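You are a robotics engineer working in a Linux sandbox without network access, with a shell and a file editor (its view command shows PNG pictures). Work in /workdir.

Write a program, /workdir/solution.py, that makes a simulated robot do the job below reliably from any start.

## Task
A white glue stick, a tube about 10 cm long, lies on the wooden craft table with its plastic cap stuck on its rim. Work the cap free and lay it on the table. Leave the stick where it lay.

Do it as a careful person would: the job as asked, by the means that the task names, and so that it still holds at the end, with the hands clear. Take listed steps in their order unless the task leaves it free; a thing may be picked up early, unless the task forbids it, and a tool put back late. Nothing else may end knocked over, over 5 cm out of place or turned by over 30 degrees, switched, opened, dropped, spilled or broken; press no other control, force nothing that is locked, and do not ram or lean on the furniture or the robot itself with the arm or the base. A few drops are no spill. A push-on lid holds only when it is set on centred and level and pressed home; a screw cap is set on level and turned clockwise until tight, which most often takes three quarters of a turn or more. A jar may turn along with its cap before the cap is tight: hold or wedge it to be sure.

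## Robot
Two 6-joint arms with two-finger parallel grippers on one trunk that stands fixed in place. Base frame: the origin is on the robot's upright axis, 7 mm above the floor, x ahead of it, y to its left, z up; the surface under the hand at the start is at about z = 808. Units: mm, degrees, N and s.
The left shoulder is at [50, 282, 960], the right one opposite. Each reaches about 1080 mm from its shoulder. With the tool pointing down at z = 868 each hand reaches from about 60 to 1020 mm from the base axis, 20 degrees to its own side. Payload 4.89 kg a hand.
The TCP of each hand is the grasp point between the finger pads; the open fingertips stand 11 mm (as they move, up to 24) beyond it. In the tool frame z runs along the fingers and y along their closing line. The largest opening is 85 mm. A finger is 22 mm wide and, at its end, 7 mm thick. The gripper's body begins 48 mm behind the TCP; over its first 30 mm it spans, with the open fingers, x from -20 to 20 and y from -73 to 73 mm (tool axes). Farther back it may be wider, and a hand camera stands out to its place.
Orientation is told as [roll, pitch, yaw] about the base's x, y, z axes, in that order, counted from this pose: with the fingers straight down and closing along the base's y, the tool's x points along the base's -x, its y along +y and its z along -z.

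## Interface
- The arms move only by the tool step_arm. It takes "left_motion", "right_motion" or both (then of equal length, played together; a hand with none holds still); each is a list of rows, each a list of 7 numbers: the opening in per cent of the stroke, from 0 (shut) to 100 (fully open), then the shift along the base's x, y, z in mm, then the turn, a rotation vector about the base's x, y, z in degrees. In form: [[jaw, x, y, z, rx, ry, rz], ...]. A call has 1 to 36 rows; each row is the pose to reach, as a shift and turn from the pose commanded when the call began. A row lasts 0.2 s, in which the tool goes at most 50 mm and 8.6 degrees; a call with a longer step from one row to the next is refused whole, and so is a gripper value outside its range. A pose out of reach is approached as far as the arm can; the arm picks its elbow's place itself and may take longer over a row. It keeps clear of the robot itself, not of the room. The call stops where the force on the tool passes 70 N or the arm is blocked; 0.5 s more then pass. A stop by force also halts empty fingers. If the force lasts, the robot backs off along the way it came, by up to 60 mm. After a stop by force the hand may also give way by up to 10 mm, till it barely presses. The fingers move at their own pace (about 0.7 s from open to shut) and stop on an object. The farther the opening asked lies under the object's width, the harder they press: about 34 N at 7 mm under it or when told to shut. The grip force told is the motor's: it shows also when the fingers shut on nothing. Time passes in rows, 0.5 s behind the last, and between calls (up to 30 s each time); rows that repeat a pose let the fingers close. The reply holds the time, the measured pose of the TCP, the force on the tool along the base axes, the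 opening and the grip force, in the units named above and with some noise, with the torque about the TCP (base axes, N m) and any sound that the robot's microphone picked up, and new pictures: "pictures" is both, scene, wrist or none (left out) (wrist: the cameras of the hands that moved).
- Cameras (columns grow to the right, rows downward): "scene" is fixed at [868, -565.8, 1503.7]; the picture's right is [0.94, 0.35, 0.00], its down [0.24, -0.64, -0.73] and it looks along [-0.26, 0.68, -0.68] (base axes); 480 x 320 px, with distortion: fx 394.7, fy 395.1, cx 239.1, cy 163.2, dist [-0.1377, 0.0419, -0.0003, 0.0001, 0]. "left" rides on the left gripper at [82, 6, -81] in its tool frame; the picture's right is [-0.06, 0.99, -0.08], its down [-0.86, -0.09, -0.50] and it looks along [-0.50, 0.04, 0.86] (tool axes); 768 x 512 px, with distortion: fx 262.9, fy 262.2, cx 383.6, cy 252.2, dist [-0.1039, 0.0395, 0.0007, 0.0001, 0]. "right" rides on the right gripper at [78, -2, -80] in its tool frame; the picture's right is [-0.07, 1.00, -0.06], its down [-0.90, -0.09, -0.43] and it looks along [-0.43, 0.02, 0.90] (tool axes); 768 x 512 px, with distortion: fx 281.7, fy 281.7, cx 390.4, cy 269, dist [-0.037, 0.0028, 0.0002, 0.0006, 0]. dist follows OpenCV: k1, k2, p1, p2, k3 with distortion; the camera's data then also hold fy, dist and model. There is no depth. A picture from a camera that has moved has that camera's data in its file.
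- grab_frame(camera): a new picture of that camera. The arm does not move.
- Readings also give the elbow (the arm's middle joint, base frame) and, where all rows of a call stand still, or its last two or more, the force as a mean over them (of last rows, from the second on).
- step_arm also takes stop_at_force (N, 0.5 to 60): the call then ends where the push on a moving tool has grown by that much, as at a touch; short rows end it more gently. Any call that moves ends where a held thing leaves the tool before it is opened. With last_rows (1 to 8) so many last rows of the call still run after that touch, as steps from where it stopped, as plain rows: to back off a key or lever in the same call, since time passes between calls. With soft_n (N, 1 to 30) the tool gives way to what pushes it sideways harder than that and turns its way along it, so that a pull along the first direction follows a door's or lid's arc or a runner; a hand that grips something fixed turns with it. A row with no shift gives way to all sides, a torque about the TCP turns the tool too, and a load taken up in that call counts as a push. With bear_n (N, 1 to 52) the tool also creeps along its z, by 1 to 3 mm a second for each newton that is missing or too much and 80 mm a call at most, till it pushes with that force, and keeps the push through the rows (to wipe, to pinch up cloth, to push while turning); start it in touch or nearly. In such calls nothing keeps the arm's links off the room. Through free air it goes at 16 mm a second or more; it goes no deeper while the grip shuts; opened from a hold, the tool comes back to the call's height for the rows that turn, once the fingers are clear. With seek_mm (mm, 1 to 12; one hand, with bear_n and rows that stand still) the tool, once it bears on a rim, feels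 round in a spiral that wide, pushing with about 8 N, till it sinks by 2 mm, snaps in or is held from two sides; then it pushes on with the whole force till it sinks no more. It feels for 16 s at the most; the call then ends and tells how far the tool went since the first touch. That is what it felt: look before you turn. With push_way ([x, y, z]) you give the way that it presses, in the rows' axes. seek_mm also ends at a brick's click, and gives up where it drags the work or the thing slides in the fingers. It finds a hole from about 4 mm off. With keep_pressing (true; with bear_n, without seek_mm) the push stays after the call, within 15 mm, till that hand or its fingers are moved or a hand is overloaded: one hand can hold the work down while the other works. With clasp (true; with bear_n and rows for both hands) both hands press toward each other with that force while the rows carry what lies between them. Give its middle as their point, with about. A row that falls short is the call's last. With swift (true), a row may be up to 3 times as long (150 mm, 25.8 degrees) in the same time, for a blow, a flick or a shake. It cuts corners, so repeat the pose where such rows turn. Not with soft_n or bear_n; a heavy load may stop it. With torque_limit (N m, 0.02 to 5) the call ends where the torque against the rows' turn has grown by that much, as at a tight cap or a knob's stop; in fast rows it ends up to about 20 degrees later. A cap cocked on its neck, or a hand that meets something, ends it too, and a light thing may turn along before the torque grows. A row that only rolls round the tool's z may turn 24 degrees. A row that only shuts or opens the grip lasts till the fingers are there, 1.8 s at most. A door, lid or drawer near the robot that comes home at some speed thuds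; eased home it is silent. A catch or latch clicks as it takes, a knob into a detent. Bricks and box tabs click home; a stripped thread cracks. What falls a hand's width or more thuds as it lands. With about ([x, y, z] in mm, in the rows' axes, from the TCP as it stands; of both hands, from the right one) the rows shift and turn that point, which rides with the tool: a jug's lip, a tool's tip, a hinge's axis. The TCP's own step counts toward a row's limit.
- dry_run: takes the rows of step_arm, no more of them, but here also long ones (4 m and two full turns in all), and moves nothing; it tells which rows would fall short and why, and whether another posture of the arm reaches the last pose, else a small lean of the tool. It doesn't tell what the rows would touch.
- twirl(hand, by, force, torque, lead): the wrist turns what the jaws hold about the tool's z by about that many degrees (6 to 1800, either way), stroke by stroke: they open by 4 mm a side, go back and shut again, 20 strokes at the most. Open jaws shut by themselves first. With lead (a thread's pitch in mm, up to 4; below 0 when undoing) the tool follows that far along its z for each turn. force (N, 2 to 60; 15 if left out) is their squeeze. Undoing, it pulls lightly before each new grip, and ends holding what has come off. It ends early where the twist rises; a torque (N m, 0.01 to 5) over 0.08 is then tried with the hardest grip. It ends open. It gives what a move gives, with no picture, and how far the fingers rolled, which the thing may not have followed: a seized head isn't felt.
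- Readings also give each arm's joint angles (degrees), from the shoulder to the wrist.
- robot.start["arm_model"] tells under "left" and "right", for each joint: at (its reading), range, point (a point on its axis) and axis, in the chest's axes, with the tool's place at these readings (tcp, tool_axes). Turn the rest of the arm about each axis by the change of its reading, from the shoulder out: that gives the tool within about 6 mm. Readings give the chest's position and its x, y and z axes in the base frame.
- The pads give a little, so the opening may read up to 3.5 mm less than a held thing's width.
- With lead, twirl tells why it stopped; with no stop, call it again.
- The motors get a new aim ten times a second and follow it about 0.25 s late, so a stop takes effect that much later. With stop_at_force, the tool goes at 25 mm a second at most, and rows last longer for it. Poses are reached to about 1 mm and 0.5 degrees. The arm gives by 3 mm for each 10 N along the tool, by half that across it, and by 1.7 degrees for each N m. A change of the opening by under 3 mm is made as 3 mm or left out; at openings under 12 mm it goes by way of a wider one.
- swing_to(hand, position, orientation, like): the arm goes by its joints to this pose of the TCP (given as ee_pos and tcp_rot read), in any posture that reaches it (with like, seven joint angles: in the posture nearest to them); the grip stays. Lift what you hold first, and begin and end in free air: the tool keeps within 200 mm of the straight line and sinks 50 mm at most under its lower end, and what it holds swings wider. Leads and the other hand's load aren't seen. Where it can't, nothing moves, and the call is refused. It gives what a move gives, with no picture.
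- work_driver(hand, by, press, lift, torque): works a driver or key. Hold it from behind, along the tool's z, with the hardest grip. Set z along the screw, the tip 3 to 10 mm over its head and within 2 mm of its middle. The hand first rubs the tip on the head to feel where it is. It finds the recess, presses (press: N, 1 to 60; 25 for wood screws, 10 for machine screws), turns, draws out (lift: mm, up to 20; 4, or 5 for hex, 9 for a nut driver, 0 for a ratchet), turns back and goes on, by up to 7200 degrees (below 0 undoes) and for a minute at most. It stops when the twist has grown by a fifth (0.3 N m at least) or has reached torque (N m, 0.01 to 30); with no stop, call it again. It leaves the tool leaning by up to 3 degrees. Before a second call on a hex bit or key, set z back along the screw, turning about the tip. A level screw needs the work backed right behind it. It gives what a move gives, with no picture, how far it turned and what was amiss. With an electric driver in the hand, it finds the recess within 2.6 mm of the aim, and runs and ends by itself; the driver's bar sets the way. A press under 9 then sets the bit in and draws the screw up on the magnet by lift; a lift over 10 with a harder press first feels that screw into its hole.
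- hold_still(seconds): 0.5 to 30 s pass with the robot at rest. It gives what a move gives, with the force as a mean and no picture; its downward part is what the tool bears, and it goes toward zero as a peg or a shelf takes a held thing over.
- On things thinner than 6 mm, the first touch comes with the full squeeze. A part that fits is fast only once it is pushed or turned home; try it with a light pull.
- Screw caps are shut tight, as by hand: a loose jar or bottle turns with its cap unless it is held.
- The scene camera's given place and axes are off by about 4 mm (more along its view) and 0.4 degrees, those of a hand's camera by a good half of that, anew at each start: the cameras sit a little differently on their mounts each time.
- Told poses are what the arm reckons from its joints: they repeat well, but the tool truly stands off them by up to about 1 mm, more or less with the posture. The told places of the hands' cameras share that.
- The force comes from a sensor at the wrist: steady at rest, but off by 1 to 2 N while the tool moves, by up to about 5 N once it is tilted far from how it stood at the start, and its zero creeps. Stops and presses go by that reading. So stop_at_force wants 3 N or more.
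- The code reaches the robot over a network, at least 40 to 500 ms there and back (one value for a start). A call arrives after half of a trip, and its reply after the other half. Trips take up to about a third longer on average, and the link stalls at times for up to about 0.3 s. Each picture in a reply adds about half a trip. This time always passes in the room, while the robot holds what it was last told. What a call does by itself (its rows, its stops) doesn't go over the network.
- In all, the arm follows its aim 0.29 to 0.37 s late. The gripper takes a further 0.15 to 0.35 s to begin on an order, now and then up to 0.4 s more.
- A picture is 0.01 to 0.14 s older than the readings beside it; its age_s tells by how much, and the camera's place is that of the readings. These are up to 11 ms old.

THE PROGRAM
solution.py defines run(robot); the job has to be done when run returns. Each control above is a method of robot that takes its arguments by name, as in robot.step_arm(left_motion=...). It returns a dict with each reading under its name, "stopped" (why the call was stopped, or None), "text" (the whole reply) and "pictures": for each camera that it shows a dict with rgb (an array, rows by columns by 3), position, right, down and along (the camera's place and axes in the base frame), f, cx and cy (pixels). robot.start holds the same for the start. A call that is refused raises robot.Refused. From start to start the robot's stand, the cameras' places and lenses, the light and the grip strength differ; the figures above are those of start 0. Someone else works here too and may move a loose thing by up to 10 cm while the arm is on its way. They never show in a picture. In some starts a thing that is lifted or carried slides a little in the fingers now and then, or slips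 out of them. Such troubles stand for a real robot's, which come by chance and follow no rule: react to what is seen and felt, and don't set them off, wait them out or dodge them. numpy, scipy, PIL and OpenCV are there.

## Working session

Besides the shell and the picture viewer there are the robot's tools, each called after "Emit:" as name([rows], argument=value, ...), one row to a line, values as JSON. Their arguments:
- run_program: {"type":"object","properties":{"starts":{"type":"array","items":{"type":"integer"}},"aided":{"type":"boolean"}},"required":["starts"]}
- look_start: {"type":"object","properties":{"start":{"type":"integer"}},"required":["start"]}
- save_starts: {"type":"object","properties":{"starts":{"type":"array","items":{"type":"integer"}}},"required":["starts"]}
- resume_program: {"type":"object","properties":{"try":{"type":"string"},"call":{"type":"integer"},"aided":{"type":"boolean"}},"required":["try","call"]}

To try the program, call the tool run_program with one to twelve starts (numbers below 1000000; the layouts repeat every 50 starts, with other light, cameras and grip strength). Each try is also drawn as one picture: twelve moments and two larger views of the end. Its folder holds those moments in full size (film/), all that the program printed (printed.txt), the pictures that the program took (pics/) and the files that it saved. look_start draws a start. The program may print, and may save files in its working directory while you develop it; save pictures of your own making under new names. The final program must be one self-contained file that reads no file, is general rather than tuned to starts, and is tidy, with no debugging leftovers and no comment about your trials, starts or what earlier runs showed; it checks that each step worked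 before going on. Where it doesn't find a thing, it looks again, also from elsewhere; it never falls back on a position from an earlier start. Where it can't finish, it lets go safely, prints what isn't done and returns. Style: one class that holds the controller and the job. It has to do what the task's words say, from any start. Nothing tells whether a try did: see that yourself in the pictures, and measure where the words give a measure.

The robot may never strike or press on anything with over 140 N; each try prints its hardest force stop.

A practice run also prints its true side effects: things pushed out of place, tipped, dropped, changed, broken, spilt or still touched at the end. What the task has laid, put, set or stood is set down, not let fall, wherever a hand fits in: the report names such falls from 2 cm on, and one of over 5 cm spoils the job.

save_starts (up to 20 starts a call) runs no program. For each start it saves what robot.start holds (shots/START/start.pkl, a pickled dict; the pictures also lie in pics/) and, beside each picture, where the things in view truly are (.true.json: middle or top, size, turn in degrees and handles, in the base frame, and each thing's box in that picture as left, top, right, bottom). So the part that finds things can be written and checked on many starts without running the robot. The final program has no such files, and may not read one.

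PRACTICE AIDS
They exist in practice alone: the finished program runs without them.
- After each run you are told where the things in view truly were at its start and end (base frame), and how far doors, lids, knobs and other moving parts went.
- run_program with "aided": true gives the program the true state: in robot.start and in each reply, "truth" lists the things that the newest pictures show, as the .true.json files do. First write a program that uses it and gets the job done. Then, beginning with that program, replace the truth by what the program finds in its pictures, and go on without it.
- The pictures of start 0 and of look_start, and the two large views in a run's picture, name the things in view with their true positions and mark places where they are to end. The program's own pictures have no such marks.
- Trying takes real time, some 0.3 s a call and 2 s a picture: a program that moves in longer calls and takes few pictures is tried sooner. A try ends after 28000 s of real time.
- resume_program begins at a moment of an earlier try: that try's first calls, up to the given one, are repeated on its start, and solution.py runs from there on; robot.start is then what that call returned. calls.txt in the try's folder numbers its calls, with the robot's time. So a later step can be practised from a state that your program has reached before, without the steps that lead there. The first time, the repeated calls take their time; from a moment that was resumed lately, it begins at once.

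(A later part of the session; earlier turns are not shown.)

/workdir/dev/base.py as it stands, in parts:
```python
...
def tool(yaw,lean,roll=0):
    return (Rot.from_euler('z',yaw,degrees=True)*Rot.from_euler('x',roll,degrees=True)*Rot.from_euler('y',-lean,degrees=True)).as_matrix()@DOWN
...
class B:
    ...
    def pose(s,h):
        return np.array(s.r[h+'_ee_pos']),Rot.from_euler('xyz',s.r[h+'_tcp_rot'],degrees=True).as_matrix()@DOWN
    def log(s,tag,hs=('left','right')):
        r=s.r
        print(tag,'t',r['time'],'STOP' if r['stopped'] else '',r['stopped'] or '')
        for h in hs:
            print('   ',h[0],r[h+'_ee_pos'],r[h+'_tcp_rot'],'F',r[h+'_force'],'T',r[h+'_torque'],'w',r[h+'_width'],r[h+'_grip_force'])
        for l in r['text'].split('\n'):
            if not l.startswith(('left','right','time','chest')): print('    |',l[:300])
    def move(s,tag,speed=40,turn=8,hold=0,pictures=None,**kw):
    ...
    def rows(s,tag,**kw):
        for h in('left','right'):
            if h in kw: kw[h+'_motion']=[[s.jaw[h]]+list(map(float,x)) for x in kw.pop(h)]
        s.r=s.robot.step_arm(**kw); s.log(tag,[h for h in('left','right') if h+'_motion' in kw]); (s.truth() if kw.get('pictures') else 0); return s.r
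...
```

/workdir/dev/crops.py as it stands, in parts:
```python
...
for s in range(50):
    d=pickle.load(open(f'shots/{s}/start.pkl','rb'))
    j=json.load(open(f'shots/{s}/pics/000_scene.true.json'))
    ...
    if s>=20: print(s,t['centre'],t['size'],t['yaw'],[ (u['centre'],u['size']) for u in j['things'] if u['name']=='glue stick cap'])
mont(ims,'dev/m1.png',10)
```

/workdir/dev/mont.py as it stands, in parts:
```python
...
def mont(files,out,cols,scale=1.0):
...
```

Emit:
resume_program(try="runs/005_start12", call=12, aided=true)

```text
start 12: the program ran to its end; ended at 58 s after 16 calls; force stops 0; side effects: glue stick was pushed out of place; glue stick is still touched; glue stick/cap is still touched; picture: runs/007_start12/film.png
truly, at the start (base frame, mm): glue stick middle [759.0, -67.0, 951.0], turned -95.0 degrees; glue stick cap middle [800.0, -71.0, 951.0], turned -95.0 degrees
truly, at the end (base frame, mm): glue stick middle [689.0, 1.0, 963.0], turned 1.0 degrees; glue stick cap middle [689.0, 67.0, 963.0], turned -12.0 degrees; egg-shaped blending sponge middle [1022.0, -183.0, 962.0]; small square card middle [1040.0, -164.0, 942.0], turned -120.0 degrees; brown craft sheet middle [1078.0, -74.0, 941.0], turned -95.0 degrees; fine-liner cap middle [985.0, 373.0, 946.0], turned -133.0 degrees; black fine-liner pen middle [942.0, 415.0, 945.0], turned -133.0 degrees; blue thread bobbin middle [1028.0, -293.0, 943.0], turned -133.0 degrees
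pull t 33.1  
    l [687.3, 60.9, 978.1] [-0.5, -20.3, -90.0] F [-1.3, -21.0, -0.5] T [-0.1, 0.01, 0.0] w 21.8 85.9
rock 3 t 34.7  
    l [685.9, 60.9, 977.6] [-0.5, -20.2, -87.9] F [-1.6, -21.0, -0.8] T [-0.15, 0.04, -0.51] w 21.8 85.3
rock 3 t 36.4  
    l [685.2, 60.8, 977.8] [-0.4, -20.3, -86.0] F [-3.2, -20.1, -1.1] T [-0.09, 0.09, -1.15] w 21.8 85.9
rock -6 t 38.0  
    l [687.4, 60.9, 978.6] [-0.3, -20.2, -89.8] F [-0.5, -19.9, -1.3] T [-0.26, 0.1, 0.04] w 21.8 86.0
rock -6 t 39.7  
    l [690.1, 61.0, 978.7] [-0.5, -20.2, -93.7] F [1.6, -20.9, -1.3] T [-0.19, 0.04, 1.15] w 21.8 85.6
rock 6 t 41.4  
    l [687.3, 61.0, 978.3] [-0.5, -20.2, -90.0] F [-0.9, -20.5, -0.4] T [-0.15, 0.09, -0.11] w 21.8 85.6
rock 3 t 43.1  
    l [687.8, 60.0, 979.8] [-0.5, -18.3, -89.9] F [-2.0, -18.4, -0.1] T [-0.61, 0.04, -0.13] w 21.8 86.0
rock 3 t 44.7  
    l [687.7, 59.5, 980.9] [-0.2, -16.3, -89.9] F [-0.8, -18.1, 0.6] T [-1.14, 0.11, -0.12] w 21.8 86.3
rock -6 t 46.3  
    l [687.6, 61.0, 977.9] [-0.3, -20.3, -90.2] F [-1.8, -20.9, -0.9] T [-0.1, 0.04, -0.04] w 21.8 85.0
rock -6 t 48.0  
    l [687.4, 61.9, 976.1] [-0.4, -25.1, -89.9] F [-1.6, -21.1, -1.7] T [0.25, 0.08, -0.05] w 21.8 85.7
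rock 6 t 49.7  
    l [687.5, 60.8, 979.1] [-0.3, -21.2, -90.0] F [-1.0, -18.6, -0.1] T [-0.73, 0.07, -0.02] w 21.8 85.9
look t 51.2  
    l [687.5, 60.8, 979.1] [-0.3, -21.1, -90.0] F [-1.1, -18.7, -0.1] T [-0.72, 0.06, -0.02] w 21.8 85.3
    truth [('ick', [688.0, 8.0, 963.0], -4.0, 89), ('cap', [688.0, 49.0, 964.0], -7.0, 88)]
pull t 53.0  
    l [687.6, 62.6, 979.0] [-0.3, -21.2, -90.0] F [-1.2, -22.7, 0.4] T [-0.72, 0.07, -0.01] w 21.8 85.9
pull t 54.6  
    l [687.4, 64.0, 979.0] [-0.3, -21.3, -90.1] F [-1.5, -26.8, 0.3] T [-0.71, 0.1, -0.02] w 21.8 85.8
pull t 56.4  
    l [687.2, 65.6, 978.8] [-0.3, -21.4, -90.2] F [-1.3, -31.2, 0.8] T [-0.71, 0.15, -0.03] w 21.8 85.9
pull t 58.2  
    l [688.4, 79.5, 977.8] [-0.3, -19.7, -89.8] F [0.0, 0.3, -1.1] T [-0.11, 0.03, 0.0] w 21.8 86.0
    | heard: pop
```

```bash
cd /workdir; cat > dev/e3.py <<'E'
def run(robot):
    b=B(robot); b.jaw={'left':0,'right':0}
    C,H='left','right'; a=np.array([0,1.,0])
    b.move('open',**{C:(None,None,30)})
    b.move('light',**{C:(None,None,21)})
    for i in range(16):
        b.rows('pull',**{C:[np.r_[a*3,0,0,0]]*3})
        if 'pop' in b.r['text']: break
    b.rows('look',**{C:[np.zeros(6)]*2},pictures='wrist')
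E
cat dev/base.py dev/e3.py > solution.py
```

```text
(no output)
```

Emit:
resume_program(try="runs/005_start12", call=12, aided=true)

```text
start 12: the program ran to its end; ended at 63 s after 19 calls; force stops 0; side effects: glue stick was pushed out of place; glue stick is still touched; picture: runs/008_start12/film.png
truly, at the start (base frame, mm): glue stick middle [759.0, -67.0, 951.0], turned -95.0 degrees; glue stick cap middle [800.0, -71.0, 951.0], turned -95.0 degrees
truly, at the end (base frame, mm): glue stick middle [689.0, 1.0, 963.0], turned 0.0 degrees; glue stick cap middle [689.0, 42.0, 963.0], turned 0.0 degrees; egg-shaped blending sponge middle [1022.0, -183.0, 962.0]; small square card middle [1040.0, -164.0, 942.0], turned -120.0 degrees; brown craft sheet middle [1078.0, -74.0, 941.0], turned -95.0 degrees; fine-liner cap middle [985.0, 373.0, 946.0], turned -133.0 degrees; black fine-liner pen middle [942.0, 415.0, 945.0], turned -133.0 degrees; blue thread bobbin middle [1028.0, -293.0, 943.0], turned -133.0 degrees
open t 33.1  
    l [688.5, 53.1, 978.0] [-0.4, -19.8, -89.6] F [-0.1, 0.0, -1.2] T [-0.06, 0.03, 0.0] w 30.7 0.1
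light t 34.8  
    l [688.5, 53.1, 978.1] [-0.4, -19.8, -89.7] F [-0.2, 0.0, -1.2] T [-0.08, 0.01, -0.02] w 21.8 7.7
pull t 36.4  
    l [688.4, 54.8, 978.1] [-0.4, -19.9, -89.7] F [-0.4, -4.2, -1.1] T [-0.13, -0.01, 0.0] w 21.8 7.4
pull t 38.0  
    l [688.1, 56.5, 977.8] [-0.4, -20.1, -89.8] F [-0.2, -7.6, -0.5] T [-0.25, 0.1, -0.05] w 21.8 7.9
pull t 39.7  
    l [687.9, 58.0, 978.1] [-0.4, -20.3, -89.8] F [-0.3, -11.5, -0.6] T [-0.29, 0.09, -0.04] w 21.8 7.7
pull t 41.4  
    l [687.8, 59.6, 978.3] [-0.4, -20.5, -89.8] F [-0.7, -15.8, 0.0] T [-0.31, 0.11, -0.06] w 21.8 8.0
pull t 43.1  
    l [688.3, 63.5, 978.5] [-0.5, -20.5, -89.8] F [-1.4, -13.5, -0.7] T [-0.34, 0.08, -0.04] w 21.8 8.5
pull t 44.7  
    l [687.6, 65.0, 978.8] [-0.4, -20.6, -89.8] F [-0.6, -16.9, -1.1] T [-0.37, 0.11, -0.04] w 21.8 7.8
pull t 46.3  
    l [687.9, 69.9, 978.2] [-0.4, -20.5, -89.8] F [-0.6, -13.0, -0.6] T [-0.3, 0.01, -0.01] w 21.8 8.6
pull t 48.0  
    l [687.6, 71.4, 978.8] [-0.3, -20.6, -89.8] F [-0.4, -16.0, -0.7] T [-0.39, 0.0, 0.02] w 21.8 8.5
pull t 49.7  
    l [687.8, 74.3, 978.6] [-0.4, -20.6, -89.8] F [0.2, -16.0, -1.0] T [-0.35, 0.13, -0.03] w 21.5 7.2
pull t 51.4  
    l [687.5, 76.7, 978.4] [-0.4, -20.7, -89.8] F [-0.4, -18.0, -0.5] T [-0.35, 0.07, -0.01] w 21.5 8.1
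pull t 53.0  
    l [688.9, 86.0, 978.7] [-0.4, -19.8, -89.6] F [-0.3, 0.5, -1.1] T [-0.13, -0.01, 0.01] w 20.7 0.0
pull t 54.6  
    l [688.8, 89.5, 978.6] [-0.4, -19.8, -89.7] F [0.0, 0.0, -1.0] T [-0.05, 0.03, -0.01] w 20.4 0.1
pull t 56.4  
    l [688.8, 92.4, 978.4] [-0.4, -19.8, -89.7] F [0.5, 0.2, -0.6] T [-0.06, 0.09, -0.02] w 20.4 0.0
pull t 58.2  
    l [689.2, 94.9, 978.5] [-0.4, -19.8, -89.7] F [0.1, 0.2, -1.2] T [-0.11, 0.04, 0.01] w 20.4 0.0
pull t 59.9  
    l [689.1, 98.3, 978.1] [-0.4, -19.8, -89.7] F [0.1, -0.1, -1.1] T [-0.06, 0.05, 0.01] w 20.7 0.0
pull t 61.5  
    l [689.1, 101.5, 978.4] [-0.4, -19.8, -89.6] F [0.0, 0.3, -1.3] T [-0.1, 0.03, 0.0] w 20.7 0.1
look t 62.9  
    l [689.0, 101.5, 978.4] [-0.4, -19.8, -89.7] F [0.3, 0.2, -1.2] T [-0.1, 0.07, -0.01] w 20.7 0.1
    truth [('ick', [689.0, 1.0, 963.0], 0.0, 90), ('cap', [689.0, 42.0, 963.0], 0.0, 90)]
```

```bash
cd /workdir; cat > dev/io_.py <<'E'
import json,cv2,numpy as np,pickle
def load(f):
    p=json.load(open(f[:-4]+'.json')); p={k:(np.array(v) if isinstance(v,list) else v) for k,v in p.items()}
    p['rgb']=cv2.imread(f)[:,:,::-1].copy(); return p
def proj(p,P):
    A=np.array([p['right'],p['down'],p['along']]); K=np.array([[p['f'],0,p['cx']],[0,p['fy'],p['cy']],[0,0,1]])
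    q=(P.reshape(-1,3)-p['position'])@A.T
    return cv2.projectPoints(q,np.zeros(3),np.zeros(3),K,p['dist'].astype(float))[0].reshape(P.shape[:-1]+(2,))
def truth(s):
    for c in('scene','left','right'):
        for t in json.load(open(f'shots/{s}/pics/000_{c}.true.json'))['things']:
            if t['name']=='glue stick': return np.array(t['centre']),t['size'][2]/79,t['yaw']+90
E
cat > dev/prof.py <<'E'
import sys,glob; sys.path.insert(0,'dev')
from io_ import *; from mont import mont
ims=[]
for s,h in((0,'right'),(2,'right'),(5,'left'),(12,'right')):
    c,k,yaw=truth(s); a=np.array([np.cos(np.radians(yaw)),np.sin(np.radians(yaw)),0]); n=np.array([-a[1],a[0],0])
    F=sorted(glob.glob(f'runs/005_start{s}/pics/*_{h}.png'))
    for f in(F[1],F[-2]):
        p=load(f); S,T=np.meshgrid(np.arange(-60,60,.125),np.arange(-14,14,.125))
        P=c+k*(S[...,None]*a+T[...,None]*n+np.sqrt(np.clip(9.8**2-T**2,0,None))[...,None]*[0,0,1])
        uv=proj(p,P).astype(np.float32); im=cv2.remap(p['rgb'][:,:,::-1],uv[...,0],uv[...,1],cv2.INTER_CUBIC)
        for x in range(-50,60,5):
            cv2.line(im,((x+60)*8,0),((x+60)*8,14),(0,255,0))
            cv2.line(im,((x+60)*8,109),((x+60)*8,115),(0,255,0))
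            if x%10==0: cv2.putText(im,str(x),((x+60)*8-10,28),0,.45,(0,255,0))
        ims.append(im)
mont(ims,'dev/m1.png',2)
E
python dev/prof.py
```

```text
(no output)
```

View /workdir/dev/m1.png

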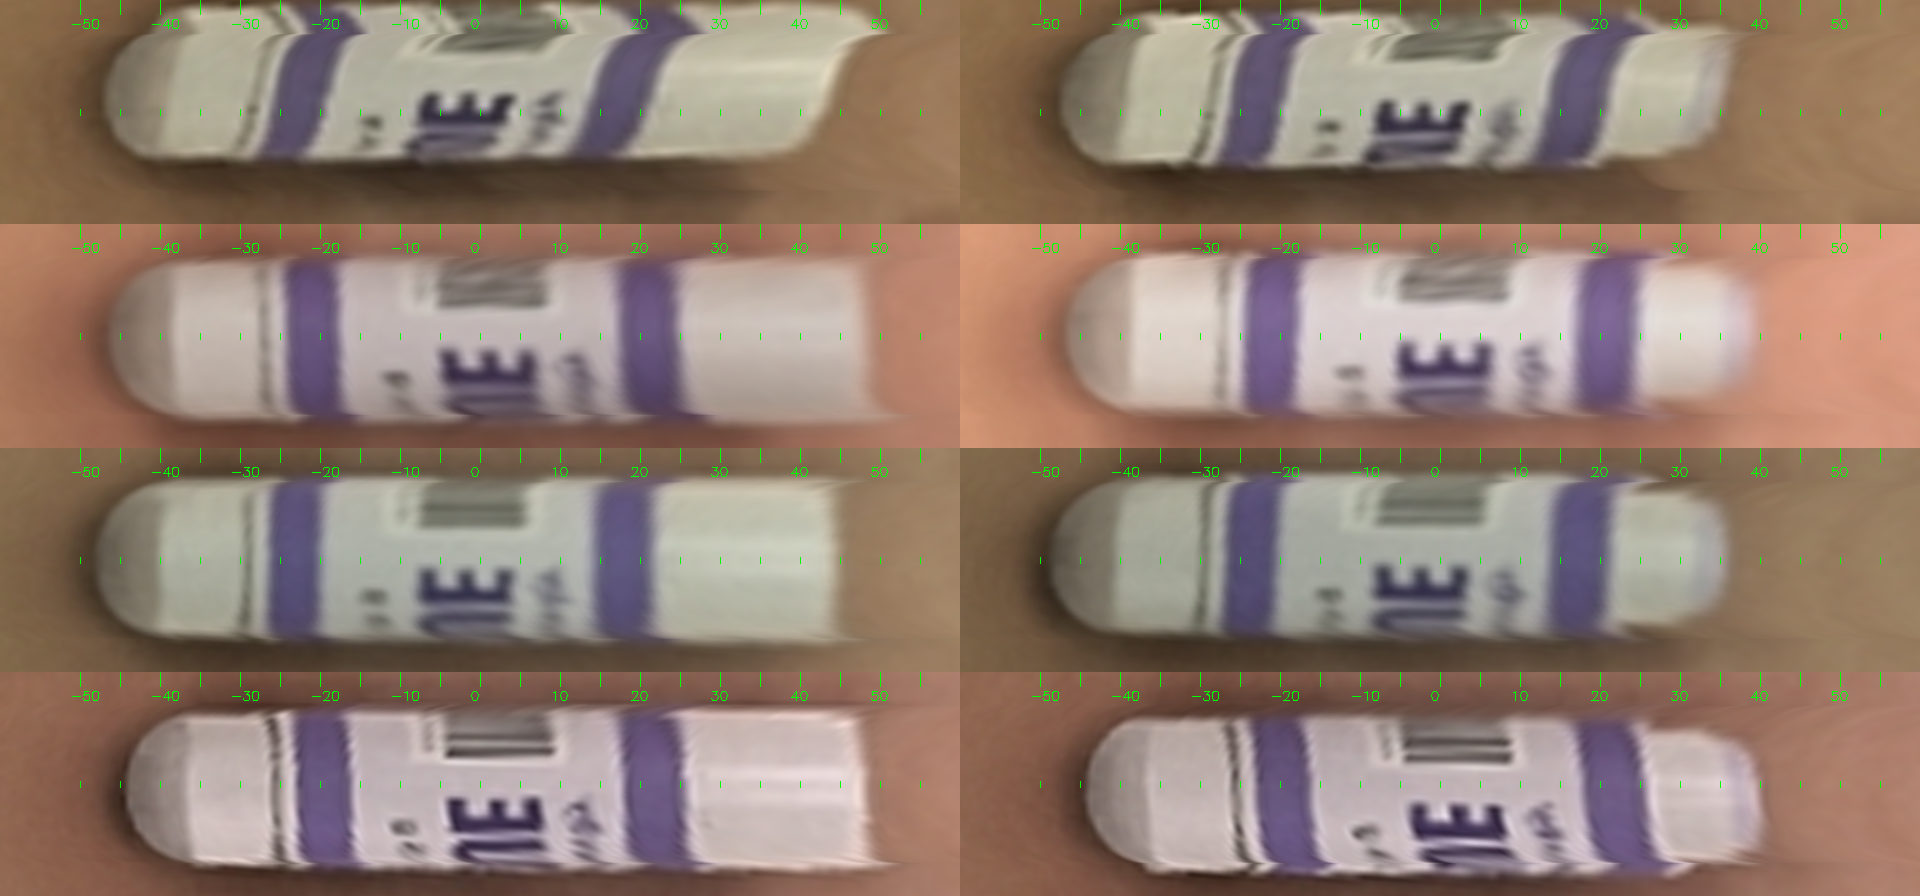

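```bash
cd /workdir; cat > dev/vision.py <<'E'
"""Pull the cap off a glue stick, lay the cap on the table and leave the stick where it lay.

One hand turns the stick crosswise, where both arms reach it well. It then holds the tube
while the other hand pulls the cap off along the tube's axis and lays it down. Last, the
stick goes back to its place. Each step is chosen from a new look at the stick.

Units: mm, degrees, N. A hand's pose is [x, y, z, heading, lean]: the fingers point down
and, by the lean, forward along the heading; they close across the heading.
"""
from types import SimpleNamespace

import cv2
import numpy as np
from scipy.optimize import least_squares
from scipy.spatial.transform import Rotation
from scipy.special import expit

# Shapes at scale 1, as cylinders (from, to, radius) on an axis that points to the cap.
SHAPES = {
    "capped": [(-39.5, 45.5, 9.8)],
    "open": [(-39.5, 23.5, 9.8), (20.0, 39.0, 7.8)],
    "cap": [(-11.0, 11.0, 9.6)],
}
BANDS = [(-25.8, -19.2), (15.5, 23.0)]  # the purple rings at the two ends of the label
USUAL_SCALE = 1.07


def toward(heading):
    """The level unit vector of a heading."""
    return np.array([np.cos(np.radians(heading)), np.sin(np.radians(heading))])


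def wrap(angle):
    return (angle + 180) % 360 - 180


def camera_axes(picture):
    return np.array([picture["right"], picture["down"], picture["along"]])


def lens(picture):
    """The camera matrix and the distortion of a picture."""
    fx, fy = picture["f"], picture.get("fy", picture["f"])
    matrix = np.array([[fx, 0, picture["cx"]], [0, fy, picture["cy"]], [0, 0, 1]])
    return matrix, np.array(picture.get("dist", np.zeros(5)), float)


def project(picture, points):
    """Columns and rows at which base-frame points show, and which of them are in view."""
    matrix, (k1, k2, p1, p2, k3) = lens(picture)
    local = (points - picture["position"]) @ camera_axes(picture).T
    depth = np.maximum(local[..., 2], 1)
    x, y = local[..., 0] / depth, local[..., 1] / depth
    r2 = np.minimum(x * x + y * y, 10)
    radial = 1 + r2 * (k1 + r2 * (k2 + r2 * k3))
    u = matrix[0, 0] * (x * radial + 2 * p1 * x * y + p2 * (r2 + 2 * x * x)) + matrix[0, 2]
    v = matrix[1, 1] * (y * radial + 2 * p2 * x * y + p1 * (r2 + 2 * y * y)) + matrix[1, 2]
    rows, columns = picture["rgb"].shape[:2]
    unfolded = (r2 < 4) & (1 + r2 * (3 * k1 + r2 * (5 * k2 + r2 * 7 * k3)) > 0.2)
    inside = (u >= 0) & (u <= columns - 1) & (v >= 0) & (v <= rows - 1)
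    return u, v, (depth > 1) & unfolded & inside


def sight_lines(picture, u, v):
    """Unit vectors, in base axes, along which these pixels look."""
    pixels = np.stack([u, v], -1).astype(np.float64)[:, None]
    flat = cv2.undistortPoints(pixels, *lens(picture))[:, 0]
    lines = np.column_stack([flat, np.ones(len(flat))]) @ camera_axes(picture)
    return lines / np.linalg.norm(lines, axis=1, keepdims=True)


def level_grid(middle, reach, step):
    """A square of xy points round a middle, indexed by x, then y."""
    offsets = np.arange(-(reach // step), reach // step + 1) * float(step)
    return np.stack(np.meshgrid(offsets, offsets, indexing="ij"), -1) + middle


def top_view(picture, grid, z):
    """The picture's colours on a level grid, and where neither its edge nor a black hand hides them."""
    u, v, seen = project(picture, np.dstack([grid, np.full(grid.shape[:2], z)]))
    u, v = (np.where(seen, c, 0).astype(np.float32) for c in (u, v))
    rgb = cv2.remap(np.ascontiguousarray(picture["rgb"]), u, v, cv2.INTER_LINEAR).astype(np.float32)
    if seen.any():
        light = rgb.max(-1)
        seen &= light > 0.3 * np.percentile(light[seen], 70)
    return rgb, seen


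def tint(rgb):
    """Blueness and greenness of colours, whatever their brightness."""
    r, g, b = np.moveaxis(np.log(rgb.astype(np.float32) + 8), -1, 0)
    return np.stack([b - (r + g) / 2, 0.87 * (g - r)], -1)


def table_height(pictures, middle, lowest, highest):
    """The height at which the pictures agree best on the wood's pattern, and how well they do."""
    grid = level_grid(middle, 400, 5)

    def pattern(picture, z):
        rgb, seen = top_view(picture, grid, z)
        weight = cv2.erode(seen.astype(np.float32), np.ones((5, 5)))
        logs = np.log(rgb + 8) * weight[..., None]
        fine, coarse = (cv2.GaussianBlur(logs, (0, 0), s)
                        / (cv2.GaussianBlur(weight, (0, 0), s)[..., None] + 1e-3) for s in (0.8, 3))
        return np.tanh((fine - coarse) / 0.04) * weight[..., None]

    def agreement(z):
        views = [pattern(picture, z) for picture in pictures]
        shared = sum((a * b).sum() for i, a in enumerate(views) for b in views[:i])
        return shared / (sum((a * a).sum() for a in views) + 1)

    rough = max(np.arange(lowest, highest, 6), key=agreement)
    best = max(rough + np.arange(-5, 6), key=agreement)
    return float(best), float(agreement(best))


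def likely_places(picture, table, kind, middle, reach, count=4):
    """Places and headings where the view from above is most like the shape: pale on warm wood."""
    step = 2
    start, end, radius = SHAPES[kind][0]
    grid = level_grid(middle, reach + 60, step)
    rgb, seen = top_view(picture, grid, table + radius)
    if not seen.any():
        return []
    blue = tint(rgb)[..., 0]
    blue = np.where(seen, np.maximum(blue - np.median(blue[seen]), -0.05), 0).astype(np.float32)
    patch = level_grid(np.zeros(2), int(end) + 24, step) / USUAL_SCALE
    headings, scores = np.arange(-180, 180, 15), []
    for heading in headings:
        along, across = patch @ toward(heading), np.abs(patch @ toward(heading + 90))
        outside = np.maximum(np.maximum(start - along, along - end), across - radius)
        window = (outside < 12).astype(np.float32)
        shape = (outside < 0).astype(np.float32)
        if kind != "cap":
            for a, b in BANDS:
                shape[(along > a) & (along < b)] *= 1.7
        shape = (shape - shape.sum() / window.sum()) * window
        spread = cv2.filter2D(blue ** 2, -1, window) - cv2.filter2D(blue, -1, window) ** 2 / window.sum()
        match = cv2.filter2D(blue, -1, shape / np.linalg.norm(shape))
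        scores.append(match / np.sqrt(np.maximum(spread, 0) + 0.06 ** 2 * window.sum()))
    score, which = np.max(scores, 0), np.argmax(scores, 0)
    score[np.abs(grid - middle).max(-1) > reach] = 0
    places = []
    while len(places) < count and score.max() > 0.45:
        peak = np.unravel_index(score.argmax(), score.shape)
        places.append((grid[peak], headings[which[peak]]))
        score[np.linalg.norm(grid - grid[peak], axis=-1) < end + 15] = 0
    return places


def paint(picture, lines, table, kind, pose):
    """How much each sight line meets of a lying shape [x, y, heading, scale], and of its label's parts."""
    x, y, heading, scale = pose
    c, s = toward(heading)
    axes = np.array([[c, s, 0], [-s, c, 0], [0, 0, 1]])
    eye = axes @ (picture["position"] - np.array([x, y, table + SHAPES[kind][0][2] * scale])) / scale
    lines = lines @ axes.T
    steep = np.maximum(np.linalg.norm(lines[:, 1:], axis=1), 1e-3)
    depth = -(lines[:, 1:] @ eye[1:]) / steep ** 2
    miss = np.linalg.norm(eye[1:] + depth[:, None] * lines[:, 1:], axis=1)
    passing = eye[0] + depth * lines[:, 0]
    blur = 0.6 * np.maximum(np.abs(depth), 50) / picture["f"]

    def half_chord(radius):
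        return np.sqrt(np.maximum(radius ** 2 - miss ** 2, 1)) * lines[:, 0] / steep

    def between(value, low, high):
        return expit((value - low) * steep / blur) * expit((high - value) * steep / blur)

    cover = np.max([expit((r - miss) / blur) * between(passing, a - abs(half_chord(r)), b + abs(half_chord(r)))
                    for a, b, r in SHAPES[kind]], 0)
    if kind == "cap":
        return cover[:, None]
    entry = passing - half_chord(SHAPES[kind][0][2])
    parts = BANDS + [(BANDS[0][1], BANDS[1][0])]
    return np.column_stack([cover] + [cover * between(entry, a, b) for a, b in parts])


def fit_shape(picture, table, guesses):
    """Fits each guess (kind, pose) to the pixels round the first; gives the best fit, or None."""
    kind, (x, y, heading, scale) = guesses[0]
    half = np.array([22 if kind == "cap" else 60, 19]) * scale
    box = np.array([[*([x, y] + i * half[0] * toward(heading) + j * half[1] * toward(heading + 90)), table + z]
                    for i in (-1, 1) for j in (-1, 1) for z in (0, 20)])
    u, v, seen = project(picture, box)
    if seen.sum() < 6:
        return None
    mask = np.zeros(picture["rgb"].shape[:2], np.uint8)
    cv2.fillConvexPoly(mask, cv2.convexHull(np.column_stack([u, v]).round().astype(np.int32)), 1)
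    v, u = np.nonzero(mask)
    light = picture["rgb"][v, u].max(-1)
    lit = np.flatnonzero(light > 0.3 * np.percentile(light, 70))
    if len(lit) < 60:
        return None
    chosen = np.random.default_rng(0).permutation(lit)[:5000]
    u, v = u[chosen], v[chosen]
    colours, lines = tint(picture["rgb"][v, u]), sight_lines(picture, u, v)
    wood = np.column_stack([np.ones(len(u)), u - u.mean(), v - v.mean()])

    def explain(pose, kind):
        parts = np.column_stack([paint(picture, lines, table, kind, pose), wood])
        shades = np.linalg.solve(parts.T @ parts + 1e-3 * np.eye(parts.shape[1]), parts.T @ colours)
        return shades, (parts @ shades - colours).ravel()

    fits = [(least_squares(lambda pose: explain(pose, kind)[1], guess, x_scale=[1, 1, 2, 0.03], ftol=1e-4,
                           bounds=([-np.inf] * 3 + [0.6], [np.inf] * 3 + [1.6]), max_nfev=25), kind)
            for kind, guess in guesses]
    fit, kind = min(fits, key=lambda f: f[0].cost)
    shades, rest = explain(fit.x, kind)
    purple = np.inf if kind == "cap" else (shades[1:3] @ [0.87, -0.5]).min()
    return SimpleNamespace(kind=kind, xy=fit.x[:2], heading=wrap(fit.x[2]), scale=fit.x[3],
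                           pale=shades[0, 0], purple=purple, costs=[round(f[0].cost / fit.cost, 2) for f in fits],
                           quality=1 - (rest ** 2).sum() / ((colours - colours.mean(0)) ** 2).sum())


def find(picture, table, kinds, middle, reach, everything=False):
    """The best sighting of one of these kinds of shape within reach of a middle, or None."""
    sightings = []
    for xy, heading in likely_places(picture, table, kinds[0], middle, reach):
        turns = (0, 60, 120) if kinds[0] == "cap" else (0, 180)
        seen = fit_shape(picture, table, [(kind, [*xy, heading + turn, USUAL_SCALE])
                                          for kind in kinds for turn in turns])
        if seen:
            seen = fit_shape(picture, table, [(kind, [*seen.xy, seen.heading, seen.scale]) for kind in kinds])
        if seen and (everything or seen.quality > 0.55 and seen.pale > 0.1 and seen.purple > 0.1 and 0.8 < seen.scale < 1.4):
            sightings.append(seen)
    if everything: return sightings
    return max(sightings, key=lambda seen: seen.quality, default=None)
E
cat > dev/t1.py <<'E'
import sys,time; sys.path.insert(0,'dev')
from io_ import *; from vision import *
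models=set()
for s in map(int,sys.argv[1:]):
    d=pickle.load(open(f'shots/{s}/start.pkl','rb')); c,k,yaw=truth(s); t0=time.time()
    hz=min(d['left_ee_pos'][2],d['right_ee_pos'][2]); models|={p['model'] for p in d['pictures'].values()}
    z,q=table_height(list(d['pictures'].values()),np.array([800,0]),hz-420,hz-80); t1=time.time()
    out=f'{s} dz {z-c[2]+10*k:.0f} q {q:.2f} h {hz-z:.0f}'
    for cam,p in d['pictures'].items():
        out+=' |'+cam[0]
        for f in find(p,z,('capped','open'),np.array([800,0]),350,True):
            e=f.xy-c[:2]
            if np.linalg.norm(e)<30: out+=f' {f.kind[0]} {e[0]:.0f},{e[1]:.0f} a{wrap(f.heading-yaw):.0f} k{f.scale/k:.2f} q{f.quality:.2f} w{f.pale:.2f} p{f.purple:.2f}'
            elif f.quality>.5 and f.purple>.06 and f.pale>.05: out+=f' [FALSE {f.xy.round()} k{f.scale:.2f} q{f.quality:.2f} w{f.pale:.2f} p{f.purple:.2f}]'
    print(out.replace('0.','.'),flush=True)
print(models,t1-t0,time.time()-t1)
E
export OMP_NUM_THREADS=1 OPENBLAS_NUM_THREADS=1; python dev/t1.py $(seq 0 24) > dev/o1.txt & python dev/t1.py $(seq 25 49) > dev/o2.txt; wait; cat dev/o1.txt dev/o2.txt
```

```text
0 dz -4 q .44 h 206 |s c 2,-0 a-0 k.99 q.95 w.24 p.28 |r c 2,-1 a-0 k.98 q.87 w.23 p.29 |l c 2,-11 a-0 k1.01 q.88 w.20 p.25
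1 dz 1 q .41 h 223 |s c -3,3 a-1 k1.02 q.97 w.47 p.27 |r o -6,-21 a-134 k1.58 q.65 w.22 p-.08 |l o 9,-10 a-13 k1.25 q.83 w.27 p-.11
2 dz -3 q .42 h 293 |s c 1,-2 a0 k1.00 q.97 w.31 p.35 |r c 8,4 a-0 k1.00 q.97 w.27 p.27 |l c -1,-1 a0 k.99 q.95 w.20 p.26
3 dz 5 q .46 h 259 |s c -6,-10 a0 k1.01 q.97 w.38 p.34 |r c -11,-10 a0 k.97 q.80 w.18 p.24 |l
4 dz -5 q .43 h 224 |s c 3,0 a-0 k.99 q.96 w.39 p.41 |r c 5,3 a-1 k1.03 q.76 w.24 p-.05 |l c 3,-5 a0 k.99 q.96 w.40 p.34 [FALSE [1091.  278.] k1.37 q.82 w.07 p.25]
5 dz 2 q .38 h 290 |s c -6,5 a-0 k.99 q.94 w.28 p.36 |r |l c -3,1 a0 k.99 q.95 w.23 p.28
6 dz -4 q .34 h 219 |s c -2,1 a-1 k1.01 q.97 w.28 p.30 |r |l
7 dz 1 q .41 h 249 |s c -2,1 a-0 k1.01 q.96 w.40 p.35 |r |l
8 dz 7 q .48 h 238 |s c -4,-6 a-0 k.99 q.96 w.27 p.40 |r c -4,-6 a-0 k.97 q.95 w.22 p.35 |l o 10,3 a176 k.88 q.84 w.29 p-.16
9 dz -1 q .46 h 220 |s c -1,1 a-0 k.99 q.97 w.55 p.33 |r c 12,5 a178 k1.04 q.96 w.49 p-.05 |l
10 dz 1 q .40 h 253 |s c 0,1 a0 k1.01 q.91 w.16 p.36 |r c -0,1 a0 k.99 q.93 w.15 p.28 |l
11 dz 5 q .40 h 224 |s c -10,-0 a0 k1.00 q.95 w.23 p.36 |r c -8,1 a1 k.97 q.96 w.20 p.25 |l
12 dz -2 q .48 h 229 |s c 2,-3 a-0 k1.02 q.96 w.30 p.28 |r |l
13 dz 8 q .49 h 251 |s c -6,-8 a-1 k.99 q.97 w.35 p.32 |r |l c -5,5 a-0 k.96 q.97 w.29 p.29
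14 dz -10 q .31 h 226 |s c 5,-9 a-1 k1.02 q.95 w.33 p.38 |r c 13,13 a-0 k1.05 q.95 w.31 p.36 |l c 5,-6 a0 k.99 q.86 w.25 p.26
15 dz -5 q .38 h 302 |s c -1,-3 a0 k.97 q.96 w.28 p.23 |r o 6,-23 a-134 k1.36 q.76 w.18 p-.06 |l c 16,-15 a-33 k1.60 q.61 w.16 p-.02 o -7,9 a-36 k1.25 q.81 w.15 p-.07
16 dz 1 q .39 h 218 |s c -2,2 a1 k1.00 q.97 w.38 p.29 |r c -1,-0 a1 k.98 q.94 w.43 p.30 |l c 0,-2 a1 k.99 q.96 w.40 p.29
17 dz 4 q .34 h 262 |s c -5,-6 a0 k.99 q.96 w.34 p.32 |r |l c -6,5 a1 k.98 q.79 w.26 p.29
18 dz -5 q .41 h 247 |s c 1,3 a-0 k1.00 q.96 w.26 p.44 |r |l c 2,-2 a0 k1.00 q.94 w.24 p.33
19 dz -7 q .28 h 262 |s c 5,-2 a-0 k1.00 q.96 w.31 p.33 |r |l o 15,-3 a-2 k.95 q.78 w.20 p-.01
20 dz -0 q .44 h 223 |s c 0,-5 a0 k1.00 q.96 w.25 p.38 |r |l c -0,21 a149 k1.54 q.56 w.13 p-.04
21 dz 5 q .37 h 219 |s c -4,9 a-0 k.99 q.97 w.31 p.28 |r |l
22 dz 10 q .38 h 270 |s c -10,-11 a0 k.99 q.97 w.31 p.30 |r |l c -10,6 a1 k.96 q.96 w.26 p.25
23 dz 9 q .38 h 213 |s c -9,8 a-1 k1.00 q.97 w.27 p.31 |r c -11,-4 a-1 k.97 q.83 w.18 p.23 |l
24 dz -3 q .40 h 220 |s c 1,-2 a1 k1.00 q.94 w.32 p.41 |r |l c 1,-0 a0 k.99 q.94 w.25 p.28
{'radial'} 0.5666007995605469 4.613471984863281
25 dz -1 q .42 h 278 |s c -0,-7 a0 k.99 q.96 w.35 p.25 |r |l o 17,-10 a-36 k1.42 q.25 w.11 p-.03 c -21,17 a134 k1.42 q.64 w.25 p-.07
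26 dz -3 q .36 h 231 |s c -1,-2 a0 k1.01 q.96 w.28 p.26 |r |l
27 dz 1 q .45 h 206 |s c -3,5 a-0 k1.01 q.97 w.38 p.35 |r |l
28 dz -3 q .28 h 263 |s c 1,-8 a-0 k1.00 q.95 w.27 p.36 |r c 29,1 a-177 k.92 q.87 w.04 p-.09 |l
29 dz -1 q .42 h 279 |s c -5,-6 a-0 k1.00 q.96 w.35 p.45 |r |l c -6,-2 a1 k.99 q.94 w.26 p.27
30 dz 4 q .38 h 295 |s c -6,0 a-0 k.99 q.97 w.34 p.26 |r c -5,-3 a-1 k.98 q.89 w.36 p.24 |l
31 dz 13 q .37 h 271 |s c -14,1 a0 k.99 q.96 w.33 p.33 |r c -14,-8 a-1 k.94 q.85 w.22 p.23 |l
32 dz 1 q .36 h 207 |s c -3,-7 a0 k.98 q.96 w.24 p.42 |r |l
33 dz -2 q .47 h 236 |s c 2,6 a0 k.99 q.95 w.20 p.41 |r |l
34 dz -0 q .52 h 246 |s c -3,1 a0 k.99 q.97 w.29 p.33 |r |l [FALSE [493. -72.] k1.34 q.67 w.08 p.06]
35 dz -1 q .42 h 272 |s c 1,2 a-0 k.98 q.97 w.27 p.37 |r c 5,1 a-1 k.99 q.95 w.21 p.24 |l
36 dz -2 q .44 h 258 |s c 1,4 a-1 k1.01 q.96 w.30 p.36 |r o -12,17 a41 k1.56 q.78 w.17 p-.03 |l o -9,13 a-46 k1.33 q.69 w.25 p-.08
37 dz 4 q .42 h 214 |s c -4,2 a0 k.99 q.92 w.21 p.35 |r c 20,-6 a-175 k.87 q.81 w.03 p.03 |l
38 dz 3 q .39 h 205 |s c -6,-2 a-0 k1.00 q.96 w.30 p.32 |r c -3,-2 a0 k.97 q.97 w.26 p.21 |l
39 dz 3 q .28 h 271 |s c -4,-0 a-1 k1.02 q.97 w.40 p.32 |r |l c -9,6 a1 k.96 q.89 w.30 p.34
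40 dz 4 q .47 h 242 |s c -2,-1 a1 k.99 q.97 w.34 p.38 |r c -2,-5 a1 k.96 q.97 w.30 p.32 |l
41 dz 8 q .41 h 259 |s c -10,-3 a-0 k.99 q.96 w.27 p.34 |r c -9,-5 a-0 k.95 q.93 w.24 p.28 |l
42 dz 3 q .36 h 207 |s c -0,-6 a1 k.96 q.96 w.31 p.40 |r |l c 2,2 a0 k.96 q.91 w.30 p.40
43 dz 7 q .32 h 216 |s c -7,-3 a-0 k1.01 q.95 w.25 p.28 |r o 12,-25 a-136 k1.54 q.53 w.14 p-.01 |l c -10,8 a-0 k.96 q.96 w.26 p.31
44 dz -1 q .45 h 214 |s c -1,0 a-1 k.98 q.96 w.27 p.30 |r |l c 4,-8 a156 k1.54 q.62 w.14 p-.04
45 dz -3 q .40 h 233 |s c 2,1 a0 k1.01 q.97 w.31 p.38 |r |l c -0,-9 a-0 k1.04 q.94 w.28 p.26
46 dz -11 q .39 h 225 |s c 5,12 a-0 k1.01 q.96 w.25 p.37 |r o 21,1 a-177 k.92 q.78 w.22 p-.11 |l o -14,-7 a-170 k1.03 q.82 w.04 p.07
47 dz -0 q .40 h 256 |s c -4,1 a-0 k1.00 q.95 w.28 p.38 |r c 22,-1 a-178 k.87 q.79 w.03 p-.00 |l c 3,15 a144 k1.56 q.51 w.12 p-.03
48 dz 3 q .49 h 257 |s c -5,-8 a0 k.99 q.97 w.33 p.37 |r o 19,-8 a-1 k1.00 q.88 w.04 p.04 |l
49 dz 1 q .40 h 301 |s c -3,-3 a1 k.98 q.96 w.32 p.34 |r c -16,10 a-139 k1.44 q.62 w.25 p-.09 |l c -3,-1 a-0 k.99 q.84 w.23 p.29
{'radial'} 0.5947000980377197 4.049133777618408
```

```bash
cd /workdir; cat > dev/t2.py <<'E'
import sys,time,glob; sys.path.insert(0,'dev')
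from io_ import *; from vision import *
caps={0:(759,101),1:(814,88),2:(734,104),5:(780,-98),6:(838,-112),12:(689,117)}
def show(f,c,yaw,k):
    e=f.xy-c[:2]; return f' {f.kind} {e[0]:.1f},{e[1]:.1f} a{wrap(f.heading-yaw):.1f} k{f.scale/k:.2f} q{f.quality:.2f} w{f.pale:.2f} p{f.purple:.2f} {list(map(float,f.costs))};'
for s in caps:
    c,k,yaw=truth(s); z=c[2]-9.8*k; h,o=('right','left') if c[1]<0 else ('left','right')
    F=sorted(glob.glob(f'runs/005_start{s}/pics/*_{h}.png')); G=sorted(glob.glob(f'runs/005_start{s}/pics/*_{o}.png')); S=sorted(glob.glob(f'runs/005_start{s}/pics/*_scene.png'))
    for f in (F[1],F[2],F[4],F[-3],F[-2],S[-1]):
        t=time.time(); R=find(load(f),z,('capped','open'),c[:2],130,True)
        print(s,f[-13:-4],''.join(show(x,c,yaw,k) for x in R),round(time.time()-t,1))
    for f in (G[-2],G[-1],F[-2],S[-1]):
        t=time.time(); R=find(load(f),z,('cap',),np.array(caps[s]),50,True)
        print(s,f[-13:-4],''.join(show(x,np.array(caps[s]),90,k) for x in R),round(time.time()-t,1))
E
export OMP_NUM_THREADS=1 OPENBLAS_NUM_THREADS=1; python dev/t2.py
```

```text
0 001_right  capped -0.5,-3.6 a-0.1 k0.97 q0.96 w0.27 p0.30 [1.0, 2.14]; 0.6
0 002_right  capped -0.5,-3.8 a-0.1 k0.96 q0.96 w0.26 p0.30 [1.0, 1.87]; 0.6
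0 004_right  capped -1.5,-3.6 a-0.2 k0.94 q0.92 w0.23 p0.24 [1.0, 1.37]; 0.6
0 032_right  open -0.5,-3.0 a0.4 k0.97 q0.96 w0.27 p0.29 [1.99, 1.0]; 0.5
0 034_right  open -0.7,-2.5 a0.3 k0.97 q0.96 w0.28 p0.30 [2.03, 1.0]; 0.4
0 037_scene  open 1.8,-2.4 a-0.2 k0.99 q0.95 w0.25 p0.27 [1.26, 1.0]; 0.2
0 /025_left  cap -2.2,3.2 a-180.0 k1.01 q0.96 w0.30 pinf [1.0]; 0.2
0 /027_left  cap -2.5,3.4 a178.1 k1.02 q0.96 w0.30 pinf [1.0]; 0.1
0 034_right  cap 0.9,-6.1 a180.0 k0.98 q0.97 w0.32 pinf [1.0]; 0.2
0 037_scene  cap 3.3,-5.0 a177.7 k0.98 q0.91 w0.25 pinf [1.0]; 0.1
1 001_right  capped 0.0,-1.4 a-0.1 k0.99 q0.97 w0.46 p0.31 [1.0, 1.82]; capped 133.0,29.0 a89.7 k0.63 q0.53 w0.28 p-0.11 [1.0, 1.0]; 0.9
1 002_right  capped 0.1,-1.1 a-0.1 k0.99 q0.97 w0.44 p0.29 [1.0, 1.97]; 0.6
1 004_right  capped 1.1,-1.0 a-0.1 k0.99 q0.91 w0.39 p0.21 [1.0, 1.15]; 0.7
1 027_right  open 0.5,-1.0 a0.2 k0.99 q0.97 w0.46 p0.30 [2.31, 1.0]; open 118.1,50.9 a-162.1 k1.10 q0.85 w0.23 p-0.06 [1.13, 1.0]; 0.8
1 029_right  open -0.0,-1.0 a0.1 k0.99 q0.96 w0.47 p0.29 [2.26, 1.0]; 0.5
1 032_scene  open -2.6,2.1 a-0.2 k1.02 q0.97 w0.51 p0.27 [1.65, 1.0]; 0.2
1 /020_left  cap -0.8,0.3 a-179.0 k1.03 q0.96 w0.47 pinf [1.0]; 0.2
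1 /022_left  cap -1.5,-1.4 a-178.0 k1.03 q0.95 w0.46 pinf [1.0]; 0.1
1 029_right  cap -0.4,-0.8 a179.8 k1.00 q0.97 w0.55 pinf [1.0]; 0.2
1 032_scene  cap 9.3,8.5 a-72.5 k1.58 q0.39 w0.29 pinf [1.0]; cap 8.9,6.9 a59.0 k1.58 q0.64 w0.30 pinf [1.0]; 0.2
2 001_right  capped 2.2,0.3 a0.0 k1.01 q0.97 w0.27 p0.33 [1.0, 2.48]; 0.5
2 002_right  capped 2.5,-0.3 a0.0 k1.02 q0.96 w0.25 p0.31 [1.0, 2.01]; 0.6
2 004_right  open 2.1,0.1 a179.6 k1.05 q0.91 w0.23 p0.25 [1.3, 1.0]; 0.8
2 031_right  open 1.9,-0.6 a-0.0 k1.01 q0.97 w0.27 p0.32 [2.09, 1.0]; 0.6
2 033_right  open 1.8,-0.6 a-0.1 k1.01 q0.97 w0.28 p0.31 [2.08, 1.0]; 0.5
2 036_scene  open 2.2,-4.2 a0.4 k0.99 q0.97 w0.33 p0.32 [2.09, 1.0]; 0.3
2 /024_left  cap -0.4,-2.3 a179.5 k0.96 q0.93 w0.23 pinf [1.0]; 0.3
2 /026_left  cap -1.1,-0.8 a-179.4 k0.97 q0.93 w0.23 pinf [1.0]; 0.1
2 033_right  cap 0.6,3.6 a179.1 k1.00 q0.97 w0.31 pinf [1.0]; 0.3
2 036_scene  cap 2.1,-5.3 a3.3 k0.98 q0.95 w0.34 pinf [1.0]; 0.1
5 /001_left  capped -0.8,-0.1 a0.3 k0.99 q0.96 w0.24 p0.35 [1.0, 1.9]; 0.6
5 /002_left  open -1.7,-0.3 a-179.7 k1.03 q0.86 w0.24 p0.12 [1.21, 1.0]; 0.9
5 /004_left  capped 8.3,0.4 a-179.6 k1.00 q0.80 w0.24 p-0.09 [1.0, 1.33]; 0.9
5 /029_left  open -1.4,-0.6 a0.1 k0.99 q0.96 w0.24 p0.34 [1.62, 1.0]; 0.6
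5 /031_left  open -1.2,-0.7 a0.2 k1.00 q0.95 w0.25 p0.35 [1.79, 1.0]; 0.5
5 034_scene  open -6.4,2.9 a-0.1 k1.00 q0.94 w0.30 p0.35 [1.34, 1.0]; capped -76.4,-139.6 a88.2 k0.89 q0.85 w0.06 p-0.01 [1.0, 1.05]; 0.3
5 022_right  cap 1.5,1.6 a-179.3 k1.02 q0.92 w0.35 pinf [1.0]; 0.3
5 024_right  cap 0.8,0.1 a-179.3 k1.07 q0.91 w0.34 pinf [1.0]; 0.2
5 /031_left  cap -0.6,-0.8 a-179.4 k1.01 q0.92 w0.34 pinf [1.0]; 0.3
5 034_scene  cap -5.2,4.7 a-176.2 k1.00 q0.91 w0.38 pinf [1.0]; 0.1
6 /001_left  capped -2.6,-2.0 a-0.4 k1.00 q0.96 w0.26 p0.26 [1.0, 1.88]; capped 121.2,48.9 a87.6 k0.65 q0.65 w0.20 p-0.07 [1.0, 1.12]; 1.0
6 /002_left  capped -2.6,-1.4 a-0.5 k0.99 q0.95 w0.23 p0.26 [1.0, 1.99]; 0.6
6 /004_left  capped -1.2,-1.0 a-0.6 k1.00 q0.93 w0.21 p0.22 [1.0, 1.41]; 0.7
6 /038_left  open -3.3,-1.1 a-0.2 k1.00 q0.95 w0.25 p0.25 [1.75, 1.0]; 0.5
6 /040_left  open -3.9,-1.2 a-0.2 k1.00 q0.96 w0.27 p0.25 [1.94, 1.0]; 0.4
6 043_scene  open -1.8,2.1 a-0.9 k1.00 q0.97 w0.30 p0.27 [1.91, 1.0]; 0.2
6 031_right  cap 0.4,-3.9 a179.3 k0.99 q0.94 w0.34 pinf [1.0]; 0.2
6 033_right  cap 0.7,-6.7 a179.7 k1.01 q0.93 w0.32 pinf [1.0]; 0.1
6 /040_left  cap -3.4,-1.7 a-178.6 k1.02 q0.95 w0.38 pinf [1.0]; 0.2
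6 043_scene  cap -2.4,3.0 a-178.9 k1.01 q0.93 w0.41 pinf [1.0]; 0.1
12 001_right  capped 3.5,0.4 a-0.0 k0.99 q0.96 w0.27 p0.30 [1.0, 2.18]; 0.4
12 002_right  capped 4.0,-0.5 a0.0 k0.99 q0.96 w0.26 p0.28 [1.0, 1.82]; 0.5
12 004_right  capped 12.1,-1.0 a-179.9 k1.00 q0.86 w0.26 p-0.09 [1.0, 1.0]; 0.8
12 036_right  open 4.0,1.1 a0.3 k0.99 q0.96 w0.27 p0.28 [1.86, 1.0]; open 117.3,52.1 a-160.3 k0.91 q0.85 w0.16 p-0.00 [1.08, 1.0]; 0.7
12 038_right  open 3.7,1.2 a0.3 k0.99 q0.95 w0.28 p0.30 [1.89, 1.0]; 0.4
12 041_scene  open 1.6,-3.2 a-0.6 k1.02 q0.96 w0.31 p0.29 [1.76, 1.0]; 0.2
12 /029_left  cap -0.2,-1.6 a-179.8 k1.01 q0.96 w0.34 pinf [1.0]; 0.3
12 /031_left  cap 0.4,-0.2 a-178.9 k1.02 q0.97 w0.34 pinf [1.0]; cap 0.5,-0.1 a-179.2 k1.02 q0.97 w0.34 pinf [1.0]; 0.2
12 038_right  cap 3.7,-1.4 a179.3 k1.00 q0.97 w0.31 pinf [1.0]; 0.2
12 041_scene  cap 2.9,-3.9 a177.7 k1.04 q0.96 w0.33 pinf [1.0]; 0.1
```

```bash
cd /workdir; python - <<'E'
import pickle,numpy as np
A=[];Rr=[];P=[]
for s in range(50):
    d=pickle.load(open(f'shots/{s}/start.pkl','rb'))
    for h in('left','right'):
        A.append(np.r_[d['pictures'][h]['position']-d[h+'_ee_pos'],np.degrees(np.arcsin(d['pictures'][h]['along'][0])),d['pictures'][h]['f']]); Rr.append(d[h+'_tcp_rot']);P.append(np.abs(d[h+'_ee_pos']))
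for X in(A,Rr,P): print(np.min(X,0).round(1),np.max(X,0).round(1))
E
cat > dev/e4.py <<'E'
def run(robot):
    b=B(robot)
    for rows in ([[100,100,100,-100,0,-20,0]],[[100,100,100,-100,0,-20,0],[100,450,300,-200,0,-20,0],[100,100,100,-100,0,-20,0]]):
        r=robot.dry_run(right_motion=rows); print({k:v for k,v in r.items() if k!='pictures'})
    out=[]
    for lean,w in ((20,46),(20,20),(35,46),(45,46)):
        b.move('pre',right=([760,-200,850],tool(0,lean),w),hold=4)
        b.move('down',right=([760,-200,820],tool(0,lean),w),speed=2,stop_at_force=5)
        out.append((lean,w,round(b.pose('right')[0][2]-808,1)))
        b.move('up',right=([760,-200,880],tool(0,lean),w))
    print(out)
E
cat dev/base.py dev/e4.py | sed 's/s.log(tag,\[h for h in(.left.,.right.) if h+._motion. in kw\]);//' > solution.py
```

```text
[-85.   -6.5  79.5  20.5 228.1] [-72.7   5.9  86.9  30.4 382.9]
[-0.1 -0.1 -0.3] [0.2 0.1 0.2]
[ 431.7  106.3 1009.5] [ 681.1  400.1 1239.3]
```

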